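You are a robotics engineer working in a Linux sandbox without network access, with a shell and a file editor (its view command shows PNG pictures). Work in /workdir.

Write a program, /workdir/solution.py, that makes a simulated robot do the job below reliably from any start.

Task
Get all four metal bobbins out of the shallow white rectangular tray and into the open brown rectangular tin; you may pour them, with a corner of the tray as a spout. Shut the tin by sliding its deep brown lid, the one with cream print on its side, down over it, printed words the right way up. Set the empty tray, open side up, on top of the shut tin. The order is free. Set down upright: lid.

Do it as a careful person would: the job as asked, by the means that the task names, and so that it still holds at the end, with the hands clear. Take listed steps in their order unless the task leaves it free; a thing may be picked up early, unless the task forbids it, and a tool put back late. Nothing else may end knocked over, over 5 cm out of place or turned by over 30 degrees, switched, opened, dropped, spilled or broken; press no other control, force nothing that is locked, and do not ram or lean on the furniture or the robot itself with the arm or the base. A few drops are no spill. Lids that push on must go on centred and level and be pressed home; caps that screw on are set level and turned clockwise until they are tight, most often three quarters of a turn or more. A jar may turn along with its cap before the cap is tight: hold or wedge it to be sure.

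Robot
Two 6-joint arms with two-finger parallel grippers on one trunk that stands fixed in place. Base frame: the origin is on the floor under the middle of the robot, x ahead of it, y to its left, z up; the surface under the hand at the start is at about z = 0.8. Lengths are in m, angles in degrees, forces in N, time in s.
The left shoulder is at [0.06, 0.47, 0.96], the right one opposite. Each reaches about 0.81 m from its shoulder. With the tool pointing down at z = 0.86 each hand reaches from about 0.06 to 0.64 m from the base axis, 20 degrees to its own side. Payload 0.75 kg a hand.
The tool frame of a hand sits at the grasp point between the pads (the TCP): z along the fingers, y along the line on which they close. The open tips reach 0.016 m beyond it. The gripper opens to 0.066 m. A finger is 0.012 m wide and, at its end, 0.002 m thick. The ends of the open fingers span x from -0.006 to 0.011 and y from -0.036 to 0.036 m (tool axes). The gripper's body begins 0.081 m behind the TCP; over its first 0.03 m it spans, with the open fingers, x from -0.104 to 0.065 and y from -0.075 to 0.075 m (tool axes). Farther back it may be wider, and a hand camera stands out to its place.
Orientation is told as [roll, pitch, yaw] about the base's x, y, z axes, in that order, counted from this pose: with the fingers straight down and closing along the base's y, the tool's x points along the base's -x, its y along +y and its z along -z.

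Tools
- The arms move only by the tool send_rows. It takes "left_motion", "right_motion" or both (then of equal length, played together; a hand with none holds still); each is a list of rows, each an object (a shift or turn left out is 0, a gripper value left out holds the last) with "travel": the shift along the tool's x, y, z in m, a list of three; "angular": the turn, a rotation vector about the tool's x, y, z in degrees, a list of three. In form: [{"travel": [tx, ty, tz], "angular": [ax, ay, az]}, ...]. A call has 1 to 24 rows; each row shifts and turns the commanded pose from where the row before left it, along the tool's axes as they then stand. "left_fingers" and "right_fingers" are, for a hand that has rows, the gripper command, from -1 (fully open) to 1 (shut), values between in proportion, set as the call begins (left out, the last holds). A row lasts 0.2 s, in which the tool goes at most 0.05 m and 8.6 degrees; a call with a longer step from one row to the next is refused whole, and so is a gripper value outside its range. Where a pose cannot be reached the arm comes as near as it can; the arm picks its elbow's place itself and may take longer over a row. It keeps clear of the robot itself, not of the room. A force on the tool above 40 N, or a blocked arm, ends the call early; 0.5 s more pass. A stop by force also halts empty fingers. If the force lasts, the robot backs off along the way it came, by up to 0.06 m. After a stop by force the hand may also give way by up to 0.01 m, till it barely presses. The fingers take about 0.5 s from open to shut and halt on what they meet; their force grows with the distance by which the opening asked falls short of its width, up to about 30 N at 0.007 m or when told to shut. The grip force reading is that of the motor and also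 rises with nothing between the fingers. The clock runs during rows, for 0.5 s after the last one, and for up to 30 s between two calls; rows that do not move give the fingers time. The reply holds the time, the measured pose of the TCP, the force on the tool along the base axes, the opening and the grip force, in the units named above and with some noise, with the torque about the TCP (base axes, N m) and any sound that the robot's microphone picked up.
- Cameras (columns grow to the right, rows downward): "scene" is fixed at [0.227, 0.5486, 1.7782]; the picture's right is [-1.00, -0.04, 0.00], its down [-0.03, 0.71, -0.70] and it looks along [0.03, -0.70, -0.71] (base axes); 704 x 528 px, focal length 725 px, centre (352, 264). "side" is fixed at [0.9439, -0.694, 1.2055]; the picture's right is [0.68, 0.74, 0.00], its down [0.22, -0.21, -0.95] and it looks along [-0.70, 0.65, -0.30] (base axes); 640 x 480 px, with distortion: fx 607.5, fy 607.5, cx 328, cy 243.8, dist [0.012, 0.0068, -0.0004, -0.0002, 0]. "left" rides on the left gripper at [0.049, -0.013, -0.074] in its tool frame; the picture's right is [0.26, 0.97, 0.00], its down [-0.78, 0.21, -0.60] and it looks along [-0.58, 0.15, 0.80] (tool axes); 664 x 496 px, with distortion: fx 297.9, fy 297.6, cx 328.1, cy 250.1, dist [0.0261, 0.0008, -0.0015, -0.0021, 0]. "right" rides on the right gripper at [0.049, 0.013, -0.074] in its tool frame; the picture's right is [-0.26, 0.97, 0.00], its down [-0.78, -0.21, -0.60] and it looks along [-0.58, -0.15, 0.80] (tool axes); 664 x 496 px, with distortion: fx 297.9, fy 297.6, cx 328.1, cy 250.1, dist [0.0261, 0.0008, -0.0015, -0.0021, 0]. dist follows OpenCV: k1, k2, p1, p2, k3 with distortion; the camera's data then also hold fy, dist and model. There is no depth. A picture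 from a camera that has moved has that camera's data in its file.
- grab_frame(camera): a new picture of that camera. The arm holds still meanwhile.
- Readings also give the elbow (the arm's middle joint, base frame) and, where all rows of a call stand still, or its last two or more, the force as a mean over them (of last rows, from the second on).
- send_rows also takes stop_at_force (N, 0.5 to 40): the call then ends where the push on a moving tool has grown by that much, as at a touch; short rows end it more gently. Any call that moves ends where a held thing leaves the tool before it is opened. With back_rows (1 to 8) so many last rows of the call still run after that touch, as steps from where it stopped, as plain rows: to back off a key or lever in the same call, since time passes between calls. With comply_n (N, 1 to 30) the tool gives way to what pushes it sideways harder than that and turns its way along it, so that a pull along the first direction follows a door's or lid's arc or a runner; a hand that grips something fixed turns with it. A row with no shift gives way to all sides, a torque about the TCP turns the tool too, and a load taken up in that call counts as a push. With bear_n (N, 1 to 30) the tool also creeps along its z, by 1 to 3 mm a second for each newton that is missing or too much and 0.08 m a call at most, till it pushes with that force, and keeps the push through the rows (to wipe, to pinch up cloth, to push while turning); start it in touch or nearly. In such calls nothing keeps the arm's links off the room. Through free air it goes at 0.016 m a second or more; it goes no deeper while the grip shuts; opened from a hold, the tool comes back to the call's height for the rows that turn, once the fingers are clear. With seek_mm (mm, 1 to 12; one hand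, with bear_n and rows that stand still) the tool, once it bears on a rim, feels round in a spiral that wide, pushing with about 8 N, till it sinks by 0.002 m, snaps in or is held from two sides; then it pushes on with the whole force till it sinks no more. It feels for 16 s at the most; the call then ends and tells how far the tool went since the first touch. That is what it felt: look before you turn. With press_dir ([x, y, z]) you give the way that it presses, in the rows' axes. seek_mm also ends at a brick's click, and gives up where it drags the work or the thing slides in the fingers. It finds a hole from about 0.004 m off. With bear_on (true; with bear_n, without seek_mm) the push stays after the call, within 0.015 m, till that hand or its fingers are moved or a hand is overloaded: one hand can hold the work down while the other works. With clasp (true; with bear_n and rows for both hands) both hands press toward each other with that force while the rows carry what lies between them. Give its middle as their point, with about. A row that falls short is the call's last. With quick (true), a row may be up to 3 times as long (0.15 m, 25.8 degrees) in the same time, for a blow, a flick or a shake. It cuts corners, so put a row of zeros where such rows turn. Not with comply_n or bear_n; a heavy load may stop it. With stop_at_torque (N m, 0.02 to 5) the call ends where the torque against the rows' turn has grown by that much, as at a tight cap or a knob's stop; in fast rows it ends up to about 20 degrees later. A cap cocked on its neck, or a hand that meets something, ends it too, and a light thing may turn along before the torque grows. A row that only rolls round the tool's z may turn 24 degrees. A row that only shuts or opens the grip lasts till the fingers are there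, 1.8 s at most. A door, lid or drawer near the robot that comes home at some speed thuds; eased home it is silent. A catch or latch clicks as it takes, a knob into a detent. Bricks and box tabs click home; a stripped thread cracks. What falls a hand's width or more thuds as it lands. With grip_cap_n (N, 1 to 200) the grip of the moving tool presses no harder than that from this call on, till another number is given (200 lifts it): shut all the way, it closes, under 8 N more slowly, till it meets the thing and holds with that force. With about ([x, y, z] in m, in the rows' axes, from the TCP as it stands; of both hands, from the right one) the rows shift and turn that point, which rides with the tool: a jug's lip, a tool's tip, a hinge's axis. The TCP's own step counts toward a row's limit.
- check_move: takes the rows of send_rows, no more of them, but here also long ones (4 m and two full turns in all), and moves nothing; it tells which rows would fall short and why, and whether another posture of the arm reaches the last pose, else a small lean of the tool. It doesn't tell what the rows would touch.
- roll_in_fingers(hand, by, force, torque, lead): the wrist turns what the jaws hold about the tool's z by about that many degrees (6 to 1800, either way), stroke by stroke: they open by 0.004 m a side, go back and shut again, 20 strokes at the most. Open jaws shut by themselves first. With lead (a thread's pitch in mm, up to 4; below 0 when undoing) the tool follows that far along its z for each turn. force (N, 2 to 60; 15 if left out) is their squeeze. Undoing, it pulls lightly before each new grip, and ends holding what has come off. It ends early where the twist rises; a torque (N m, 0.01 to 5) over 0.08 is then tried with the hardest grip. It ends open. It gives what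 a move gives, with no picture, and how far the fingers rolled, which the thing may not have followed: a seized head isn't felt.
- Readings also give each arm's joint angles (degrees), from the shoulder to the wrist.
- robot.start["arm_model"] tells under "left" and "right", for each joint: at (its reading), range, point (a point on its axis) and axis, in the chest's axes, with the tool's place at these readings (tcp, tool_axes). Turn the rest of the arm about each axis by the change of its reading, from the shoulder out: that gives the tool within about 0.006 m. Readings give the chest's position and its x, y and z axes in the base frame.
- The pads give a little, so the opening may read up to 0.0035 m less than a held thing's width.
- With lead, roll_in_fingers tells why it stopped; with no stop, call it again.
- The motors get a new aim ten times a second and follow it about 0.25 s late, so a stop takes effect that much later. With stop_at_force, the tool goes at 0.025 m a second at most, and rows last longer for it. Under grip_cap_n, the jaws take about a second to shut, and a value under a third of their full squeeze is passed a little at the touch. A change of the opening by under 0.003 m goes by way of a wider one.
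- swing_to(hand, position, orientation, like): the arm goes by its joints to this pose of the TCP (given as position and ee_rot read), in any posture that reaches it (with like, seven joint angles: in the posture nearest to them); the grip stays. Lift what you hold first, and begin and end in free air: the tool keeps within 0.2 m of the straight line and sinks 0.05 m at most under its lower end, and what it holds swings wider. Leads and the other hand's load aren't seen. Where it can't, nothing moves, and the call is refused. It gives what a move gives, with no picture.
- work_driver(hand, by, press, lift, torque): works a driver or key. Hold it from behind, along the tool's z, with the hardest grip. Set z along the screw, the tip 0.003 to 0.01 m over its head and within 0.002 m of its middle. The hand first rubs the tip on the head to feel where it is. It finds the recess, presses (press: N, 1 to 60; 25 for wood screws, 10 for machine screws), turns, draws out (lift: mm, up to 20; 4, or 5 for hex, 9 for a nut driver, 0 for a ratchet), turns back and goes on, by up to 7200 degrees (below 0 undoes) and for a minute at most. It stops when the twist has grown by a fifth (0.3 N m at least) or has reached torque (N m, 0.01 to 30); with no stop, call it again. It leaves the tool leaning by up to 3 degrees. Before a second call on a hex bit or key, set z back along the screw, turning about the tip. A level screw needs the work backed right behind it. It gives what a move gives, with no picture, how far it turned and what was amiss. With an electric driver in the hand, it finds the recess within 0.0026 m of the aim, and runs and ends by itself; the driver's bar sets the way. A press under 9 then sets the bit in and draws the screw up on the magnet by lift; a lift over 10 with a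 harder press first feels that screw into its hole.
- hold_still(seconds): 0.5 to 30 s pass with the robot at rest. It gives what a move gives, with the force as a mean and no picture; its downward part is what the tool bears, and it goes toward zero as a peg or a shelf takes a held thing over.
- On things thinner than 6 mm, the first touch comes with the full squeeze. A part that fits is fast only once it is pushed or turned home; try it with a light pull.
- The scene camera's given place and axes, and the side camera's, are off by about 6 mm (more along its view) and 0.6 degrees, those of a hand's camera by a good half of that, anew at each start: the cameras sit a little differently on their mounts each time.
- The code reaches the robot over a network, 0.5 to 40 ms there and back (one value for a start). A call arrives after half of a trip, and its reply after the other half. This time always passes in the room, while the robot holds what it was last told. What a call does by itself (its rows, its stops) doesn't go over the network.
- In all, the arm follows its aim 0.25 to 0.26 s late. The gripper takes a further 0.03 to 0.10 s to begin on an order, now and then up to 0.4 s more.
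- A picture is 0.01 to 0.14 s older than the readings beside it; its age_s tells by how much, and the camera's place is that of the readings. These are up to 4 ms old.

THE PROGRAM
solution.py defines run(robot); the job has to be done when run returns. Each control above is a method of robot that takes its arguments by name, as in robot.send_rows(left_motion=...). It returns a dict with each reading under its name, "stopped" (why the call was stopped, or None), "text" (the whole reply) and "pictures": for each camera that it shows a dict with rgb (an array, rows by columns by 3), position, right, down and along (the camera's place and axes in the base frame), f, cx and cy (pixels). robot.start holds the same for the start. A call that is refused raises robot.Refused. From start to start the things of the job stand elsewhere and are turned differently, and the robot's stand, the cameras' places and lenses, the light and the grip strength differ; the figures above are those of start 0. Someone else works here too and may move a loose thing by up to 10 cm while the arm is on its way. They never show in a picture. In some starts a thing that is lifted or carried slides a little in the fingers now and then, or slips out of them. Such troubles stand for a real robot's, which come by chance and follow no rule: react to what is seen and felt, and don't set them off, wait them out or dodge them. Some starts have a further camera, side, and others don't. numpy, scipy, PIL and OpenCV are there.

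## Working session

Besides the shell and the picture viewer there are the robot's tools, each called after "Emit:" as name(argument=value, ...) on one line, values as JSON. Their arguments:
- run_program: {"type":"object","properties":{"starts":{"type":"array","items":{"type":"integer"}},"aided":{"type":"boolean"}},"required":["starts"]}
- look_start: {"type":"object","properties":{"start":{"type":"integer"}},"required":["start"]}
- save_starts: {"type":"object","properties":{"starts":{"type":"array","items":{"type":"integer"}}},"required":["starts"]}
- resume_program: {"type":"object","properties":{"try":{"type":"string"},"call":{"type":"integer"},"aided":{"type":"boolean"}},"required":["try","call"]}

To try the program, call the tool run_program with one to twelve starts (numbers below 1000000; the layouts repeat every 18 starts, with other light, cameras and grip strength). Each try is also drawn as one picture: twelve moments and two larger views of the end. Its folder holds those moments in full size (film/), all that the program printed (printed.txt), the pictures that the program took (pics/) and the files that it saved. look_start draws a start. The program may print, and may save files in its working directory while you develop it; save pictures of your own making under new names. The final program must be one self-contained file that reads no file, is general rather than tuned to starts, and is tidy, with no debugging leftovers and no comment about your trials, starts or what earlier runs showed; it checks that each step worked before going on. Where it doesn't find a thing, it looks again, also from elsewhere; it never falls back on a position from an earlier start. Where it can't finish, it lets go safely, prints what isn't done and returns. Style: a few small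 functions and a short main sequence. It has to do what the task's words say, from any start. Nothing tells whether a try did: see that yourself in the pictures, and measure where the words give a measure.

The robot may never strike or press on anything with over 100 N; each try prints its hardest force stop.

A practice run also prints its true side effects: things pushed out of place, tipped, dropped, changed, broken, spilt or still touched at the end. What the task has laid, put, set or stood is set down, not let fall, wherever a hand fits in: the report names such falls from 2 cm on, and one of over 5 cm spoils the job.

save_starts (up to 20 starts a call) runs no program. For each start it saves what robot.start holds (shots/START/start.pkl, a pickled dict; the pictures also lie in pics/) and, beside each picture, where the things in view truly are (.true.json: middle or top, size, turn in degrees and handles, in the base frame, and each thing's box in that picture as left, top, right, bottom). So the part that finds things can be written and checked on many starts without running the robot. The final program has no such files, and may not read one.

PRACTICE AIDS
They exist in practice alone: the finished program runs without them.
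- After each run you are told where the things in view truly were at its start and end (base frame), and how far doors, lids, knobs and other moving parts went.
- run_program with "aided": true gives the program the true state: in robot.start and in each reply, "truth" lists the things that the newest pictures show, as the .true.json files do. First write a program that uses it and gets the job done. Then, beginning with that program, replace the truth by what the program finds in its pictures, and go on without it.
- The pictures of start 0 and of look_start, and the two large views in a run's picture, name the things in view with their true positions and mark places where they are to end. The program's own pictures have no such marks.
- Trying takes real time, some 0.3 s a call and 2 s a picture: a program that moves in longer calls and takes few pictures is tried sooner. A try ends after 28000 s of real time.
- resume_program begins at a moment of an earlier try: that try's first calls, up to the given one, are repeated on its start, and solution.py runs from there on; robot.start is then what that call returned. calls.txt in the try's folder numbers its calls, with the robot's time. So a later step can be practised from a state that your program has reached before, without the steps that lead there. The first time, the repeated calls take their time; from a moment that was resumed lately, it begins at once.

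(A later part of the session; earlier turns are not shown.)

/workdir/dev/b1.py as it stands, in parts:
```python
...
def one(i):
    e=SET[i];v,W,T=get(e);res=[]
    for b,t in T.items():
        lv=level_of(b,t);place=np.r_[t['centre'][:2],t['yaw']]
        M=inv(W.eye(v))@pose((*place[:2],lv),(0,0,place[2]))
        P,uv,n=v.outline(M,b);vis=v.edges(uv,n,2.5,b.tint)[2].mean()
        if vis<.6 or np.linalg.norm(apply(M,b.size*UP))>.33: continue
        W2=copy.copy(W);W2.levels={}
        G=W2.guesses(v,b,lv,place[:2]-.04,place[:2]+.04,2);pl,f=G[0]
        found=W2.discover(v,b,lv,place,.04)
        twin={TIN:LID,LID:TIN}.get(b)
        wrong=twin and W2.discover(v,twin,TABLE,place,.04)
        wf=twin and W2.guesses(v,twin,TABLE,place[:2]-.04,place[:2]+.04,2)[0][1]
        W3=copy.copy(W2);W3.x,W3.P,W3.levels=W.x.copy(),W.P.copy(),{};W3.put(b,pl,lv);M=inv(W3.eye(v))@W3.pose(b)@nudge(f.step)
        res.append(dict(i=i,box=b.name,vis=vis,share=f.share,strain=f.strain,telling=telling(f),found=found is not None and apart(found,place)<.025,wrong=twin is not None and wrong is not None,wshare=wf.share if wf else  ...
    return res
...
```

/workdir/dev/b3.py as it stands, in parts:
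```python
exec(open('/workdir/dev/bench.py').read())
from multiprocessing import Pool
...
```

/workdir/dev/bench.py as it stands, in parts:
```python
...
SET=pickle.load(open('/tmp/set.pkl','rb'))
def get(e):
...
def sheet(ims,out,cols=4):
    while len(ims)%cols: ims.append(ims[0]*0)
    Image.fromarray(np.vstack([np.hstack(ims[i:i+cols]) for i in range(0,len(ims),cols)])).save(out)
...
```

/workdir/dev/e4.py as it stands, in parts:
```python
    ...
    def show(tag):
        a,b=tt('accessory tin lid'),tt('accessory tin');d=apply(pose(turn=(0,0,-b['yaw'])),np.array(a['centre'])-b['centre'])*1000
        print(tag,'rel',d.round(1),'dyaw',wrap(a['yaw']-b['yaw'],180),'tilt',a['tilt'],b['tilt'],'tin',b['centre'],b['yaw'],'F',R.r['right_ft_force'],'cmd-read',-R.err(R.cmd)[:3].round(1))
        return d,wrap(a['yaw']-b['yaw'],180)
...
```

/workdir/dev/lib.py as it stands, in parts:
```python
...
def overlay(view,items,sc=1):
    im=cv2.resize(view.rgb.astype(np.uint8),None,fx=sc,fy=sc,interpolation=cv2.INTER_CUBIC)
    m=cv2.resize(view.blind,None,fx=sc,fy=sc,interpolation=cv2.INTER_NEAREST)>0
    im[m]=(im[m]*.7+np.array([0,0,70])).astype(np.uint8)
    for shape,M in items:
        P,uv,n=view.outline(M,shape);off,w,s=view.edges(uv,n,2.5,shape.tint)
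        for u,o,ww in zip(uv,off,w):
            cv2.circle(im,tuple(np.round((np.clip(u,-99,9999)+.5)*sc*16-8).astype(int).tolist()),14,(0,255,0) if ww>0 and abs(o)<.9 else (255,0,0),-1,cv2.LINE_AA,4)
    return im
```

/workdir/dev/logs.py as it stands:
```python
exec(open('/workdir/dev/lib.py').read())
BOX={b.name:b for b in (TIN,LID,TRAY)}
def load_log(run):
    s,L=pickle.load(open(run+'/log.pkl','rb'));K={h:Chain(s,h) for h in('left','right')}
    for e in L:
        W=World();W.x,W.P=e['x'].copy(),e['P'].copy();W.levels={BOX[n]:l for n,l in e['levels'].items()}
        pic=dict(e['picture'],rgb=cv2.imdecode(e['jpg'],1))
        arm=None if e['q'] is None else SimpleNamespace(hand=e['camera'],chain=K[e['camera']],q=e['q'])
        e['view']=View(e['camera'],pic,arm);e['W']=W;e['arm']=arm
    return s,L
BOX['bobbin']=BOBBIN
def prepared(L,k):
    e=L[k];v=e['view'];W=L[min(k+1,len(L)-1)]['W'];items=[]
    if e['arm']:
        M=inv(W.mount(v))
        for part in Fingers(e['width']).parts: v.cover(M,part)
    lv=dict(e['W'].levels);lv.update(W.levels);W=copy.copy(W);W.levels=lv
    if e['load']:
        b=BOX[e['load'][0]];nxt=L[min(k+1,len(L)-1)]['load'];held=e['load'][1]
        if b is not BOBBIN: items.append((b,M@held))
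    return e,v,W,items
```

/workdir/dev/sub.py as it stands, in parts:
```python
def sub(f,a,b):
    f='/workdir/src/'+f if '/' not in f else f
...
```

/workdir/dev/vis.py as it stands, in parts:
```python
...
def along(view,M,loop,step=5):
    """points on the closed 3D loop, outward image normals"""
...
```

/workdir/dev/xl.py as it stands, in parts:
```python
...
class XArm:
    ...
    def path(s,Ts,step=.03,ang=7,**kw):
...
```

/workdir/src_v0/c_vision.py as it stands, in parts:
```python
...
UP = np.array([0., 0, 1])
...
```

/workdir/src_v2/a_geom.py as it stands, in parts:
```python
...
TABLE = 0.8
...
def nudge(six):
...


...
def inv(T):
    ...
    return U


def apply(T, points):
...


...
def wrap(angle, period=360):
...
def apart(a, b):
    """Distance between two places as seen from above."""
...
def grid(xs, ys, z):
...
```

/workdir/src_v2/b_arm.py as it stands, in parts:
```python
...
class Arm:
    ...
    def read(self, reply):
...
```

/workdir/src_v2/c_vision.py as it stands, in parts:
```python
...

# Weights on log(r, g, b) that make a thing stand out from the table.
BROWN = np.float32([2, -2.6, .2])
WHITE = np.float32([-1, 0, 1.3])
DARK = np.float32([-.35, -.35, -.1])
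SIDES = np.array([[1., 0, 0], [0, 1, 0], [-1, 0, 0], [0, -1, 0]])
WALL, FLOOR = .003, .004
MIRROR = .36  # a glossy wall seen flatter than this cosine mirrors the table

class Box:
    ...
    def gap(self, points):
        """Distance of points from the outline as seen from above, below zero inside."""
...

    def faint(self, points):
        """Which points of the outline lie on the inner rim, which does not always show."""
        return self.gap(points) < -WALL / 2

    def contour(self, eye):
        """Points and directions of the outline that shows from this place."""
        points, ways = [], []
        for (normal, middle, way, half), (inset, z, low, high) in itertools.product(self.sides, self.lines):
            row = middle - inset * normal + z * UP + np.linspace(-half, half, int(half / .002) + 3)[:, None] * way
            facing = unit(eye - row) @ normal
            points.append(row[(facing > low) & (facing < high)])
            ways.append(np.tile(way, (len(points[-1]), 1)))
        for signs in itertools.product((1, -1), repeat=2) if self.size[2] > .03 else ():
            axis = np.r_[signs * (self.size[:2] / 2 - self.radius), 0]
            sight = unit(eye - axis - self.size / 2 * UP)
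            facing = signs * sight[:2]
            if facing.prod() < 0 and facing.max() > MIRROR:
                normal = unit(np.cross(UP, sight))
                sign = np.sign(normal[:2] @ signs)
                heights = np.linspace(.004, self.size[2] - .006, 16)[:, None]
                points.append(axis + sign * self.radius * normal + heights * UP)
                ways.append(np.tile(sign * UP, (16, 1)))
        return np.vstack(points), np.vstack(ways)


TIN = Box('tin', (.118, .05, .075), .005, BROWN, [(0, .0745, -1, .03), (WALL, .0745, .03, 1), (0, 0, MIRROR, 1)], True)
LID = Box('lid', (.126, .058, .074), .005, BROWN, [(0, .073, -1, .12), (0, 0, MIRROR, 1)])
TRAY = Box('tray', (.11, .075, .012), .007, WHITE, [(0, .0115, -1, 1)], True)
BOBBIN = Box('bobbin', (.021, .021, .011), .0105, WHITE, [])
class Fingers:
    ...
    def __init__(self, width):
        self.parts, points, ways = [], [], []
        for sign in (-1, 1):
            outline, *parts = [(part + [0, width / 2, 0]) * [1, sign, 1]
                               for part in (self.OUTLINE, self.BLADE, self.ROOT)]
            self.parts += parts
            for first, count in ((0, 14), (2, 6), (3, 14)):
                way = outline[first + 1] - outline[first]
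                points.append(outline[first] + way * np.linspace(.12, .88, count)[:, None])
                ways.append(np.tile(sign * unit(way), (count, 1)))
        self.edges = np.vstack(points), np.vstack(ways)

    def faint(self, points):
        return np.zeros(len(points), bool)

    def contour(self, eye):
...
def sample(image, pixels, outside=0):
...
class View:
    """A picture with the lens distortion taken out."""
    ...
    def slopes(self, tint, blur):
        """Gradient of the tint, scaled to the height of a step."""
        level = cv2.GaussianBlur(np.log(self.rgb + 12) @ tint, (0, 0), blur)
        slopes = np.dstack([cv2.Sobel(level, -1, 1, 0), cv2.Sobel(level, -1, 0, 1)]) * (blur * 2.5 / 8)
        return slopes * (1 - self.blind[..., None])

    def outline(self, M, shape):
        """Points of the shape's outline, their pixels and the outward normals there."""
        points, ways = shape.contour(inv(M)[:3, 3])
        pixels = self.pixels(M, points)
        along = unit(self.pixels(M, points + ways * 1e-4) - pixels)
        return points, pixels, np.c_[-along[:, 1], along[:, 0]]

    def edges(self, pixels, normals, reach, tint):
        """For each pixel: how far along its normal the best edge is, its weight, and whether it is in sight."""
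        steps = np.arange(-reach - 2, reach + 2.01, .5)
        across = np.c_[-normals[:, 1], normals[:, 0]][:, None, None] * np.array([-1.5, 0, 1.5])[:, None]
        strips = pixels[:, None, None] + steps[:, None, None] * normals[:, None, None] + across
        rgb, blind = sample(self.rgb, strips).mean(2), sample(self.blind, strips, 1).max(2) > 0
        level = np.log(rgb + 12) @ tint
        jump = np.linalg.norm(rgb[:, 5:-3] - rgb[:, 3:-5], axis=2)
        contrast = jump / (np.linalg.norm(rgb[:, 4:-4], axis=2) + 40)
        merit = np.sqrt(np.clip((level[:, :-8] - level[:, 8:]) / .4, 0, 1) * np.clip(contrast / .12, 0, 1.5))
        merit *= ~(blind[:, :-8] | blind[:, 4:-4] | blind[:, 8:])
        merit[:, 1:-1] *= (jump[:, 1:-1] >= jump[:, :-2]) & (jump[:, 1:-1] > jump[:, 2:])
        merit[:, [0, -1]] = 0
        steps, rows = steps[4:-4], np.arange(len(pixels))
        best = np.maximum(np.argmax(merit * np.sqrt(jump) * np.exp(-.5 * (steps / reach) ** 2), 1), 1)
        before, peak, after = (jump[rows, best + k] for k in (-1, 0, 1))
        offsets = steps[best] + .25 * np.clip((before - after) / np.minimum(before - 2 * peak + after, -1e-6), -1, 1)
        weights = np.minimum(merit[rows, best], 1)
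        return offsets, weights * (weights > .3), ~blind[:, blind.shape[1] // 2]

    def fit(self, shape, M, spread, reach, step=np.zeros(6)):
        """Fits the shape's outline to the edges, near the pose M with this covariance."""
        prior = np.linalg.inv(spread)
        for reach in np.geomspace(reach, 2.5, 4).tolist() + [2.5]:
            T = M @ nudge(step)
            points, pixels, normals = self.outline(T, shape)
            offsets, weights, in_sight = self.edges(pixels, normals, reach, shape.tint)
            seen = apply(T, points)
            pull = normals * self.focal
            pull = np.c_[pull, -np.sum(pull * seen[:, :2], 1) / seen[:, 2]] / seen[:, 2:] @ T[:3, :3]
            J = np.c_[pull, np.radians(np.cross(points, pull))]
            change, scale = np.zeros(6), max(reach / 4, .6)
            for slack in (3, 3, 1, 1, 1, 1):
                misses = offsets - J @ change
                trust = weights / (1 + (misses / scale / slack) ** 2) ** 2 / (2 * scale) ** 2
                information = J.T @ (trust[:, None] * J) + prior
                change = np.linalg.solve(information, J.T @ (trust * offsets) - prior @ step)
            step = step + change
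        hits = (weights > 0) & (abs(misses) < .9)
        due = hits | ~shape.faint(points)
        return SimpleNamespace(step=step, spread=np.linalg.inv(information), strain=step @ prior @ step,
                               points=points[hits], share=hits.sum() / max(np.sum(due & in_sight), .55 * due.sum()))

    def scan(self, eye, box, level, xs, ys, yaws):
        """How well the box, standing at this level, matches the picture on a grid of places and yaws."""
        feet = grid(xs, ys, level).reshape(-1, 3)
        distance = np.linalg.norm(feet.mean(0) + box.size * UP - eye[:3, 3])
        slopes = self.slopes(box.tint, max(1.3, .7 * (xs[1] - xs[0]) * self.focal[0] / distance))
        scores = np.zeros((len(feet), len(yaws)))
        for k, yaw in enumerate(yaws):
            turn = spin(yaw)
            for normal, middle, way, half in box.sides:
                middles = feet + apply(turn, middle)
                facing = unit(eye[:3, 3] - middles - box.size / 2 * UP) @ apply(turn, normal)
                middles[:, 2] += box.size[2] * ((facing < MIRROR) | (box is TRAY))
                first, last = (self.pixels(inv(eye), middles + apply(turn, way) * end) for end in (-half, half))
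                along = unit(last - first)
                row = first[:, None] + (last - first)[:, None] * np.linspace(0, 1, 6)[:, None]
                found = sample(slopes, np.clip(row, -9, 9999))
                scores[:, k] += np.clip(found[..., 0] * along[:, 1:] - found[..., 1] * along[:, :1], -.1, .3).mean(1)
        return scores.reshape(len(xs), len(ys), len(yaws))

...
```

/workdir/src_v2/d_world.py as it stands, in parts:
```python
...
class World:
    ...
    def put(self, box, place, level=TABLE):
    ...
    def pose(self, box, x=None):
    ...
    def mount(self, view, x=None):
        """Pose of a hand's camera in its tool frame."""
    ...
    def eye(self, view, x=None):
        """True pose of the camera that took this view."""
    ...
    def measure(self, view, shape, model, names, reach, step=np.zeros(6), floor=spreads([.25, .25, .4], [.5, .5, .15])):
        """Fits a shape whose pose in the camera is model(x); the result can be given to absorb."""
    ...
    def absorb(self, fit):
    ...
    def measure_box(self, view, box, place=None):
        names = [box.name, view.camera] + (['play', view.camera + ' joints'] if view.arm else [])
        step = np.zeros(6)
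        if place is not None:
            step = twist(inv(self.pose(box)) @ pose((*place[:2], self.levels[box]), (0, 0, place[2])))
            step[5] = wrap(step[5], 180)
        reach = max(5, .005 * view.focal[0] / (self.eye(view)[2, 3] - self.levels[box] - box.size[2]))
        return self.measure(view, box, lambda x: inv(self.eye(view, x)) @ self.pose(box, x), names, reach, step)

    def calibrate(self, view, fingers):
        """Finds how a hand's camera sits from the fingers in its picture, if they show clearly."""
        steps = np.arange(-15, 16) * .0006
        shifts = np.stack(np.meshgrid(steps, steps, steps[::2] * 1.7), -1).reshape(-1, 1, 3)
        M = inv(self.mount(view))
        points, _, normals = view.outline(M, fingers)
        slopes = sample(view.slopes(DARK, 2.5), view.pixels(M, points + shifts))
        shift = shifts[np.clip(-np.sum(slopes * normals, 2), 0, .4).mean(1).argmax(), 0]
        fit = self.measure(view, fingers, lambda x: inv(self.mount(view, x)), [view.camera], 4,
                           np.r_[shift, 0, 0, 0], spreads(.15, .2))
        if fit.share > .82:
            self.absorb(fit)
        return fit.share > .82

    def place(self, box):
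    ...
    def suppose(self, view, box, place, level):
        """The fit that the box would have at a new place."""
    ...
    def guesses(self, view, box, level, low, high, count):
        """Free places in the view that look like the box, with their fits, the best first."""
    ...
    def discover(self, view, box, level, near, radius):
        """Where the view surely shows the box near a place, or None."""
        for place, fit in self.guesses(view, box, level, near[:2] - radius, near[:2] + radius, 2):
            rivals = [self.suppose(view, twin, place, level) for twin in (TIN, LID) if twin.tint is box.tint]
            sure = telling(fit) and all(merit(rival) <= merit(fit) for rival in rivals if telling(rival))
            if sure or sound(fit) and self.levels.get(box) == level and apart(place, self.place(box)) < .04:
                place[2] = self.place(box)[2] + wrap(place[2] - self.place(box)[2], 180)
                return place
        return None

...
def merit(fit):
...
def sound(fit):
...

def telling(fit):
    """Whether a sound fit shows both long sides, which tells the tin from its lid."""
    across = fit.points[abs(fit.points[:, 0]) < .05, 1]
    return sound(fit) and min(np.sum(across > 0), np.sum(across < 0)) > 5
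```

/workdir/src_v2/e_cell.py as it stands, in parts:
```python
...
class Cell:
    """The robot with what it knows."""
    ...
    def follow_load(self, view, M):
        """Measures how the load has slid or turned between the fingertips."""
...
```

```bash
cd /workdir && cat > /tmp/e.py <<'E'
exec(open('/workdir/dev/sub.py').read())
f='c_vision.py'
sub(f,'''# Weights on log(r, g, b) that make a thing stand out from the table.
BROWN = np.float32([2, -2.6, .2])
WHITE = np.float32([-1, 0, 1.3])
DARK = np.float32([-.35, -.35, -.1])
''','''# Weights on log(r, g, b) that make a thing stand out: from the table, and else from other things.
BROWN = np.float32([[2, -2.6, .2], [-.5, 0, 0]])
WHITE = np.float32([[-1, 0, 1.3]])
DARK = np.float32([[-.35, -.35, -.1]])
''')
sub(f,'''    def faint(self, points):
        """Which points of the outline lie on the inner rim, which does not always show."""
        return self.gap(points) < -WALL / 2

''','')
sub(f,'''        """Points and directions of the outline that shows from this place."""
        points, ways = [], []''','''        """Points and directions of the outline as seen from this place, and which of them surely show."""
        points, ways, sure = [], [], []''')
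sub(f,'''            points.append(row[(facing > low) & (facing < high)])
            ways.append(np.tile(way, (len(points[-1]), 1)))''','''            shows = (facing > low) & (facing < high)
            points.append(row[shows])
            ways.append(np.tile(way, (shows.sum(), 1)))
            sure.append((facing[shows] < EDGE_ON) | (z < .02))''')
sub(f,'''                ways.append(np.tile(sign * UP, (16, 1)))
        return np.vstack(points), np.vstack(ways)''','''                ways.append(np.tile(sign * UP, (16, 1)))
                sure.append(np.ones(16, bool))
        return np.vstack(points), np.vstack(ways), np.concatenate(sure)''')
sub(f,'''MIRROR = .36  # a glossy wall seen flatter than this cosine mirrors the table''','''EDGE_ON, MIRROR = -.04, .36  # a glossy wall seen between these cosines mirrors the table''')
sub(f,'''        self.edges = np.vstack(points), np.vstack(ways)

    def faint(self, points):
        return np.zeros(len(points), bool)
''','''        self.edges = np.vstack(points), np.vstack(ways), np.ones(sum(map(len, points)), bool)
''')
sub(f,"np.log(self.rgb + 12) @ tint,","np.log(self.rgb + 12) @ tint[0],")
sub(f,'''        """Points of the shape's outline, their pixels and the outward normals there."""
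        points, ways = shape.contour(inv(M)[:3, 3])''','''        """Points of the shape's outline, their pixels, the outward normals there and which surely show."""
        points, ways, sure = shape.contour(inv(M)[:3, 3])''')
sub(f,"np.c_[-along[:, 1], along[:, 0]]\n","np.c_[-along[:, 1], along[:, 0]], sure\n")
sub(f,"level = np.log(rgb + 12) @ tint\n","level = np.log(rgb + 12) @ tint.T\n")
sub(f,"np.clip((level[:, :-8] - level[:, 8:]) / .4, 0, 1)","np.clip((level[:, :-8] - level[:, 8:]).max(2) / .4, 0, 1)")
sub(f,"points, pixels, normals = self.outline(T, shape)","points, pixels, normals, sure = self.outline(T, shape)")
sub(f,"trust = weights / (1","trust = weights * np.where(sure, 1, .3) / (1")
sub(f,"due = hits | ~shape.faint(points)","due = hits | sure")
sub(f,'''    def scan(self''','''    def roughness(self, M, box):
        """How much detail shows within the top of the box: an opening has edges, a lid has none."""
        pixels = self.pixels(M, grid(np.arange(-27, 28) * .002, np.arange(-10, 11) * .002, box.size[2]))
        level = np.log(sample(cv2.GaussianBlur(self.rgb, (0, 0), 1), pixels) + 12).mean(2)
        level[sample(self.blind, pixels, 1) > 0] = np.nan
        bends = np.concatenate([abs(np.diff(level, 2, axis)).ravel() for axis in (0, 1)])
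        return np.nanpercentile(np.r_[bends, 0], 95)

    def scan(self''')
f='d_world.py'
sub(f,"points, _, normals = view.outline(M, fingers)","points, _, normals, _ = view.outline(M, fingers)")
sub(f,'''        return self.measure(view, box, lambda x: inv(self.eye(view, x)) @ self.pose(box, x), names, reach, step)
''','''        fit = self.measure(view, box, lambda x: inv(self.eye(view, x)) @ self.pose(box, x), names, reach, step)
        fit.rough = view.roughness(inv(self.eye(view)) @ self.pose(box) @ nudge(fit.step), box)
        return fit
''')
sub('../dev/lib.py',"P,uv,n=view.outline(M,shape)","P,uv,n,_=view.outline(M,shape)")
sub('../dev/b1.py',"P,uv,n=v.outline","P,uv,n,_=v.outline")
E
python3 /tmp/e.py; export OMP_NUM_THREADS=1 OPENBLAS_NUM_THREADS=1; time python3 dev/b3.py
```

```text
tin 202 found 151 sound 189 wrong 1 twin sound 30 pct [0.73 0.8  0.82 0.95] rough [ 3.02  6.87 11.66 66.35 77.18 81.27] [ 3.64 11.24 18.16 70.43 81.62 97.68]
lid 144 found 87 sound 139 wrong 0 twin sound 53 pct [0.71 0.82 0.95 0.99] rough [0.81 0.89 1.14 3.05 3.77 5.47] [ 0.95  0.97  1.25  3.25  4.91 15.69]
tray 87 found 76 sound 87 wrong 0 twin sound 0 pct [0.91 0.96 0.97 0.99] rough [ 2.74  4.42  6.4  40.61 47.31 48.3 ] [0. 0. 0. 0. 0. 0.]Traceback (most recent call last):
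  File "/tmp/e.py", line 62, in <module>
    sub('../dev/lib.py',"P,uv,n=view.outline(M,shape)","P,uv,n,_=view.outline(M,shape)")
    ~~~^^^^^^^^^^^^^^^^^^^^^^^^^^^^^^^^^^^^^^^^^^^^^^^^^^^^^^^^^^^^^^^^^^^^^^^^^^^^^^^^^
  File "<string>", line 3, in sub
FileNotFoundError: [Errno 2] No such file or directory: '../dev/lib.py'
Traceback (most recent call last):
  File "/workdir/dev/b3.py", line 24, in <module>
    sheet([crop(get(SET[x['i']])[0],[(BOX[x['box']],x['M'])],f"{SET[x['i']]['run']} {SET[x['i']]['n']} {x['share']:.2f} {x['strain']:.0f} {x['wrong']}",270) for x in bad],'/tmp/a.png',5)
           ~~~~^^^^^^^^^^^^^^^^^^^^^^^^^^^^^^^^^^^^^^^^^^^^^^^^^^^^^^^^^^^^^^^^^^^^^^^^^^^^^^^^^^^^^^^^^^^^^^^^^^^^^^^^^^^^^^^^^^^^^^^^^^^^^^^^^^^^^^^^^^^^^
  File "<string>", line 22, in crop
  File "<string>", line 17, in overlay
ValueError: too many values to unpack (expected 3)

real	3m59.939s
user	7m43.300s
sys	0m2.152s
```

View /tmp/a.png

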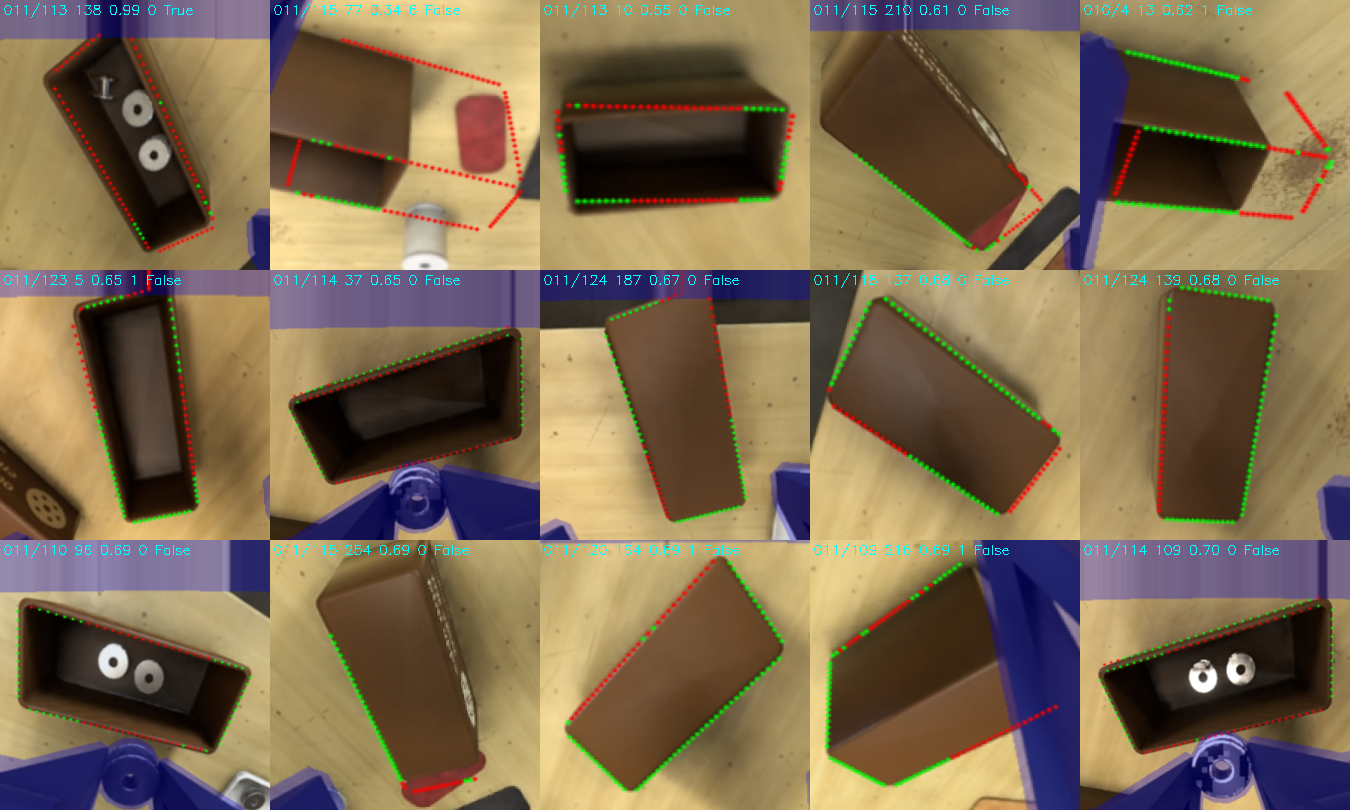

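```bash
cd /workdir && sed -i 's/P,uv,n=view.outline/P,uv,n,_=view.outline/' dev/lib.py && sed -i 's/P,uv,n=v.outline/P,uv,n,_=v.outline/' dev/b1.py && cat > /tmp/e.py <<'E'
exec(open('/workdir/dev/sub.py').read())
f='d_world.py'
sub(f,'''        fit.rough = view.roughness(inv(self.eye(view)) @ self.pose(box) @ nudge(fit.step), box)
        return fit
''','''        if box is not TRAY and view.shows_opening(inv(self.eye(view)) @ self.pose(box) @ nudge(fit.step), box) != box.hollow:
            fit.share /= 2
        return fit
''')
sub(f,'''            rivals = [self.suppose(view, twin, place, level) for twin in (TIN, LID) if twin.tint is box.tint]
            sure = telling(fit) and all(merit(rival) <= merit(fit) for rival in rivals if telling(rival))
            if sure or sound(fit) and self.levels.get(box) == level and apart(place, self.place(box)) < .04:
''','''            expected = self.levels.get(box) == level and apart(place, self.place(box)) < .04
            if sound(fit) and (expected or sides_seen(fit) > 2):
''')
s=open('/workdir/src/d_world.py').read();i=s.index('def telling')
open('/workdir/src/d_world.py','w').write(s[:i]+'''def sides_seen(fit):
    x, y = fit.points[:, :2].T
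    return sum(np.sum((abs(along) < half) & (sign * across > 0)) > 5
               for along, across, half in ((x, y, .05), (y, x, .02)) for sign in (1, -1))
''')
f='c_vision.py'
sub(f,'''    def roughness(self, M, box):
        """How much detail shows within the top of the box: an opening has edges, a lid has none."""''','''    def shows_opening(self, M, box):
        """Whether there are edges within the top of the box, which tells the tin from its lid."""''')
sub(f,"np.r_[bends, 0], 95)","np.r_[bends, 0], 95) > .06")
E
python3 /tmp/e.py; export OMP_NUM_THREADS=1 OPENBLAS_NUM_THREADS=1; (time python3 dev/b3.py) 2>&1 | cut -c1-100; cat > dev/b4.py <<'E'
# bobbin data: views with the tray fitted, true bobbin feet in the camera frame
exec(open('/workdir/dev/bench.py').read())
out=[]
for i,e in enumerate(SET):
    if e['load'] or not e.get('bobbins'): continue
    v,W,T=get(e)
    if TRAY not in T: continue
    t=T[TRAY];place=np.r_[t['centre'][:2],t['yaw']];W.levels={}
    pl,f=W.guesses(v,TRAY,TABLE,place[:2]-.04,place[:2]+.04,2)[0]
    if f.share<.9: continue
    pl[2]=place[2]+wrap(pl[2]-place[2],180);W.put(TRAY,pl);f=W.measure_box(v,TRAY);W.absorb(f)
    B=[b for b in e['things'] if b['name'].endswith(' bobbin')];P=pose((*place[:2],TABLE),(0,0,place[2]))
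    rel=[apply(inv(P),b['centre']) for b in B];rel=[r for r in rel if TRAY.gap(r)<0]
    out.append(dict(i=i,eye=W.eye(v),tray=W.pose(TRAY),feet=[apply(W.pose(TRAY),(r[0],r[1],FLOOR)) for r in rel]))
pickle.dump(out,open('/tmp/B.pkl','wb'));print(len(out),sum(len(o['feet']) for o in out))
E
python3 dev/b4.py
```

```text
tin 202 found 180 sound 188 wrong 0 twin sound 1 pct [0.67 0.78 0.82 0.95] rough [0. 0. 0. 0. 0. 0.]
lid 144 found 115 sound 139 wrong 0 twin sound 0 pct [0.71 0.82 0.95 0.99] rough [0. 0. 0. 0. 0. 0.]
tray 87 found 87 sound 87 wrong 0 twin sound 0 pct [0.91 0.96 0.97 0.99] rough [0. 0. 0. 0. 0. 0.] [

real	2m32.948s
user	4m49.213s
sys	0m2.605s
181 372
```

```bash
cd /workdir && cat > dev/b5.py <<'E'
exec(open('/workdir/dev/bench.py').read())
import os
B=pickle.load(open('/tmp/B.pkl','rb'))
steps=np.arange(-.075,.075,.0005)
if not os.path.exists('/tmp/B2.pkl'):
    for o in B:
        v=get(SET[o['i']])[0];o['mid']=apply(o['tray'],FLOOR*UP);feet=o['mid']+grid(steps,steps,0);u=v.pixels(inv(o['eye']),feet+BOBBIN.size*UP)
        o['rgb']=sample(v.rgb,u).astype(np.uint8);o['blind']=sample(v.blind,u,1)
    pickle.dump(B,open('/tmp/B2.pkl','wb'))
B=pickle.load(open('/tmp/B2.pkl','rb'))
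def maps(o,blur=1,k=.02):
    level=cv2.GaussianBlur(np.log(np.float32(o['rgb'])+12),(0,0),blur)
    gx,gy=(g*(o['blind']==0)[...,None] for g in np.gradient(level,axis=(0,1)))
    rim=hole=dark=0
    for a in np.linspace(0,np.pi,16,endpoint=False):
        w=np.array([np.cos(a),np.sin(a)])
        ac=gx*np.float32(w[0])+gy*np.float32(w[1]);al=gy*np.float32(w[0])-gx*np.float32(w[1])
        e=np.tanh((abs(ac).mean(2)-abs(al).mean(2))/k)
        for s in(1,-1):
            rim+=np.roll(e,np.rint(-21*s*w).astype(int),(0,1))/32
            hole+=np.roll(e,np.rint(-6.2*s*w).astype(int),(0,1))/32
    return rim,hole
def test(name,score,M):
    tp=[];fp=[];err=[]
    for o,m in zip(B,M):
        sc=cv2.GaussianBlur(np.float32(score(*m)),(0,0),1);feet=o['mid']+grid(steps,steps,0)
        pk=(sc==cv2.dilate(sc,np.ones((41,41))))&(TRAY.gap(apply(inv(o['tray']),feet))<-.009)&(sc>0)
        P,S=feet[pk],sc[pk];used=np.zeros(len(P),bool)
        for f in o['feet']:
            i,j=np.rint((f-o['mid'])[:2]/.0005+150).astype(int)
            d=np.linalg.norm(P-f,axis=1) if len(P) else np.array([1.])
            if o['blind'][i-21:i+22,j-21:j+22].any(): used|=d<.004;continue
            if d.min()<.003: used[d.argmin()]=True;tp.append((S[d.argmin()],o['i'],f));err.append(d.min())
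            else: tp.append((0,o['i'],f))
        fp+=[(s,o['i'],p) for s,p in zip(S[~used],P[~used])]
    tp.sort(key=lambda t:t[0]);fp.sort(key=lambda t:-t[0])
    print(name,len(tp),'low',np.array([t[0] for t in tp[:8]]),np.percentile([t[0] for t in tp],[5,50]),'false',np.array([t[0] for t in fp[:8]]),'err',np.percentile(err,[50,95])*1000)
    return tp,fp
for blur,k in((1,.02),(1,.01),(.7,.02),(1,.04)):
    M=[maps(o,blur,k) for o in B];print(blur,k)
    test('rim',lambda r,h:r,M)
    test('geo',lambda r,h:np.sqrt(np.maximum(r,0)*np.maximum(h,0)),M)
    res=test('.7r+.3h',lambda r,h:.7*r+.3*h,M)
    if (blur,k)==(1,.02): tp,fp=res
ims=[]
for s,i,f in tp[:8]+fp[:8]:
    o=next(o for o in B if o['i']==i);c=(f-o['mid'])[:2]/.0005+150
    im=cv2.resize(cv2.getRectSubPix(o['rgb'],(80,80),(c[1],c[0])),(160,160),interpolation=cv2.INTER_CUBIC);cv2.circle(im,(80,80),42,(0,255,0),1);cv2.putText(im,f"{s:.2f} {SET[i]['run'][4:]} {SET[i]['n']}",(2,12),0,.45,(0,255,255),1);ims.append(im)
sheet(ims,'/tmp/a.png',8)
E
python3 dev/b5.py
```

```text
1 0.02
rim 352 low [0 0 0 0 0 0 0 0] [0.57 0.8 ] false [0.74 0.66 0.65 0.63 0.61 0.6  0.6  0.58] err [0.51 1.52]
geo 352 low [0.   0.48 0.49 0.49 0.5  0.51 0.53 0.53] [0.6  0.85] false [0.44 0.44 0.43 0.43 0.43 0.42 0.42 0.41] err [0.47 1.18]
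.7r+.3h 352 low [0.48 0.54 0.55 0.57 0.57 0.58 0.59 0.59] [0.63 0.83] false [0.48 0.46 0.45 0.45 0.45 0.45 0.45 0.44] err [0.45 1.18]
1 0.01
rim 352 low [0 0 0 0 0 0 0 0] [0.   0.84] false [0.84 0.84 0.84 0.83 0.8  0.77 0.76 0.76] err [0.53 1.55]
geo 352 low [0.46 0.51 0.52 0.54 0.55 0.55 0.55 0.57] [0.63 0.89] false [0.56 0.52 0.51 0.5  0.49 0.49 0.49 0.49] err [0.5  1.19]
.7r+.3h 352 low [0.51 0.6  0.6  0.61 0.61 0.62 0.63 0.63] [0.66 0.86] false [0.6  0.52 0.52 0.51 0.51 0.5  0.5  0.5 ] err [0.48 1.2 ]
0.7 0.02
rim 352 low [0.   0.   0.   0.   0.   0.   0.   0.43] [0.57 0.79] false [0.84 0.77 0.7  0.67 0.62 0.59 0.59 0.58] err [0.52 1.44]
geo 352 low [0.   0.48 0.49 0.5  0.5  0.51 0.51 0.51] [0.58 0.84] false [0.44 0.44 0.43 0.42 0.42 0.41 0.41 0.41] err [0.44 1.15]
.7r+.3h 352 low [0.48 0.52 0.53 0.54 0.55 0.55 0.56 0.57] [0.62 0.81] false [0.49 0.46 0.45 0.44 0.44 0.44 0.44 0.43] err [0.44 1.18]
1 0.04
rim 352 low [0 0 0 0 0 0 0 0] [0.44 0.71] false [0.57 0.53 0.52 0.52 0.5  0.49 0.48 0.47] err [0.49 1.41]
geo 352 low [0.   0.4  0.4  0.41 0.44 0.44 0.44 0.45] [0.52 0.78] false [0.37 0.36 0.35 0.35 0.35 0.34 0.34 0.34] err [0.45 1.16]
.7r+.3h 352 low [0.37 0.43 0.46 0.51 0.51 0.51 0.51 0.52] [0.55 0.74] false [0.38 0.38 0.38 0.38 0.37 0.37 0.37 0.36] err [0.45 1.18]
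```

View /tmp/a.png

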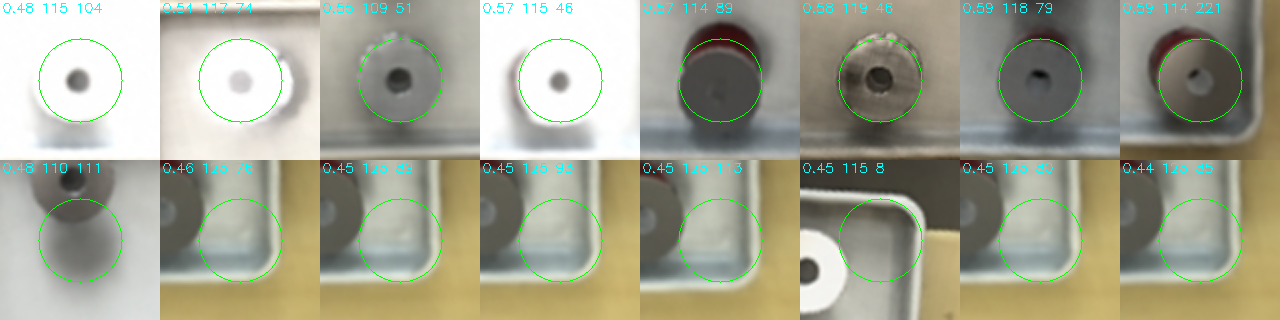

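```bash
cd /workdir && cat > dev/b6.py <<'E'
exec(open('/workdir/dev/bench.py').read())
ims=[];want=sys.argv[1]
for e in SET:
    if e['load'] and e['load'][0]==want:
        e2=dict(e,load=None);v,W,T=get(e2);b=BOX[want];M=inv(W.mount(v))
        v.arm.load=b;v.arm.held=e['load'][1].copy();fits=[]
        f0=View.fit
        def spy(s,*a): fits.append(f0(s,*a));return fits[-1]
        View.fit=spy
        try: Cell.follow_load(None,v,M)
        except Trouble: pass
        View.fit=f0
        f=max(fits,key=merit);held=e['load'][1]@nudge(f.step)
        print(e['run'],e['n'],f'{f.share:.2f} {f.strain:.1f}',(f.step*[1e3,1e3,1e3,1,1,1]).round(1),sides_seen(f),end=' | ' if len(ims)%2==0 else '\n')
        im=cv2.resize(overlay(v,[(b,M@held)],1),(442,330),interpolation=cv2.INTER_AREA);cv2.putText(im,f"{e['run']} {e['n']} {f.share:.2f}",(3,14),0,.5,(0,255,255),1);ims.append((f.share,im))
ims.sort(key=lambda t:t[0]);sheet([i for s,i in ims[:10:2]+ims[-1:]],'/tmp/a.png',3)
E
python3 dev/b6.py tray
```

```text
010/3 209 0.70 0.5 [ 0.3 -0.2 -1.3  0.7  0.3  0. ] 3 | 010/3 211 0.70 0.4 [ 0.2 -0.1 -0.5  0.9  0.3  0.1] 3
010/4 219 0.59 2.4 [ 0.1 -3.5 -5.7  1.1  0.5  0.6] 2 | 010/4 221 0.70 0.5 [ 0.1 -0.5 -0.8 -1.4  0.7  0.6] 2
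010/8 219 0.42 1.3 [-0.2 -2.7 -5.5 -1.7 -0.5  0.1] 1 | 010/8 221 0.42 1.1 [-0.2 -2.3 -5.1 -1.6 -0.4  0.1] 1
011/109 237 0.72 1.7 [-0.1 -0.1 -2.4  2.1 -0.1  0.1] 3 | 011/109 239 0.82 0.8 [ 0.4 -0.2 -1.   1.2  0.  -0. ] 3
011/110 271 0.80 1.6 [ 4.7 -0.2 -2.9  0.7  0.5 -0.2] 3 | 011/110 273 0.74 0.2 [-0.5 -0.  -0.   0.8  0.1  0. ] 3
011/113 210 0.66 0.7 [ 0.2 -0.6 -2.9  0.8  0.3  0.2] 1 | 011/113 212 0.72 1.0 [ 0.1 -0.3 -1.8 -1.   1.4 -0. ] 2
011/115 295 0.63 2.1 [-4.1  0.1 -4.3 -1.4  0.2 -0.6] 3 | 011/115 297 0.59 0.0 [ 0.3  0.  -0.3 -0.3  0.5 -0.1] 3
011/117 209 0.53 0.3 [ 0.2 -0.  -3.1 -0.2 -0.9 -0.3] 1 | 011/117 211 0.57 0.7 [ 0.1  0.5 -4.2 -0.1  0.4  0.2] 1
011/118 204 0.72 2.9 [ 5.3 -0.3 -7.4 -1.1  2.4 -0.1] 2 | 011/118 206 0.72 0.7 [-0.2 -0.3 -0.   0.5 -0.  -0.1] 2
011/119 216 0.87 0.5 [-1.3  0.1 -1.4 -1.1  0.3 -0.1] 3 | 011/119 218 0.76 0.5 [ 0.3  0.1 -0.9 -0.9 -0.   0.1] 3
011/120 231 0.38 0.2 [ 0.  -1.6 -1.8 -0.6  0.2 -0. ] 1 | 011/120 233 0.38 0.9 [ 0.1 -2.  -4.8 -1.3  0.3 -0.1] 1
011/123 209 0.27 0.0 [-0.  -0.4 -0.4  0.4 -0.1  0. ] 1 | 011/123 211 0.32 0.2 [-0.1 -0.5 -2.3  0.9 -0.3  0. ] 1
011/124 215 0.47 1.9 [ 1.9 -0.6 -3.5 -1.   1.2  0.3] 2 | 011/124 217 0.47 0.7 [ 1.8 -0.1 -3.8  0.4  1.5  0.1] 2
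```

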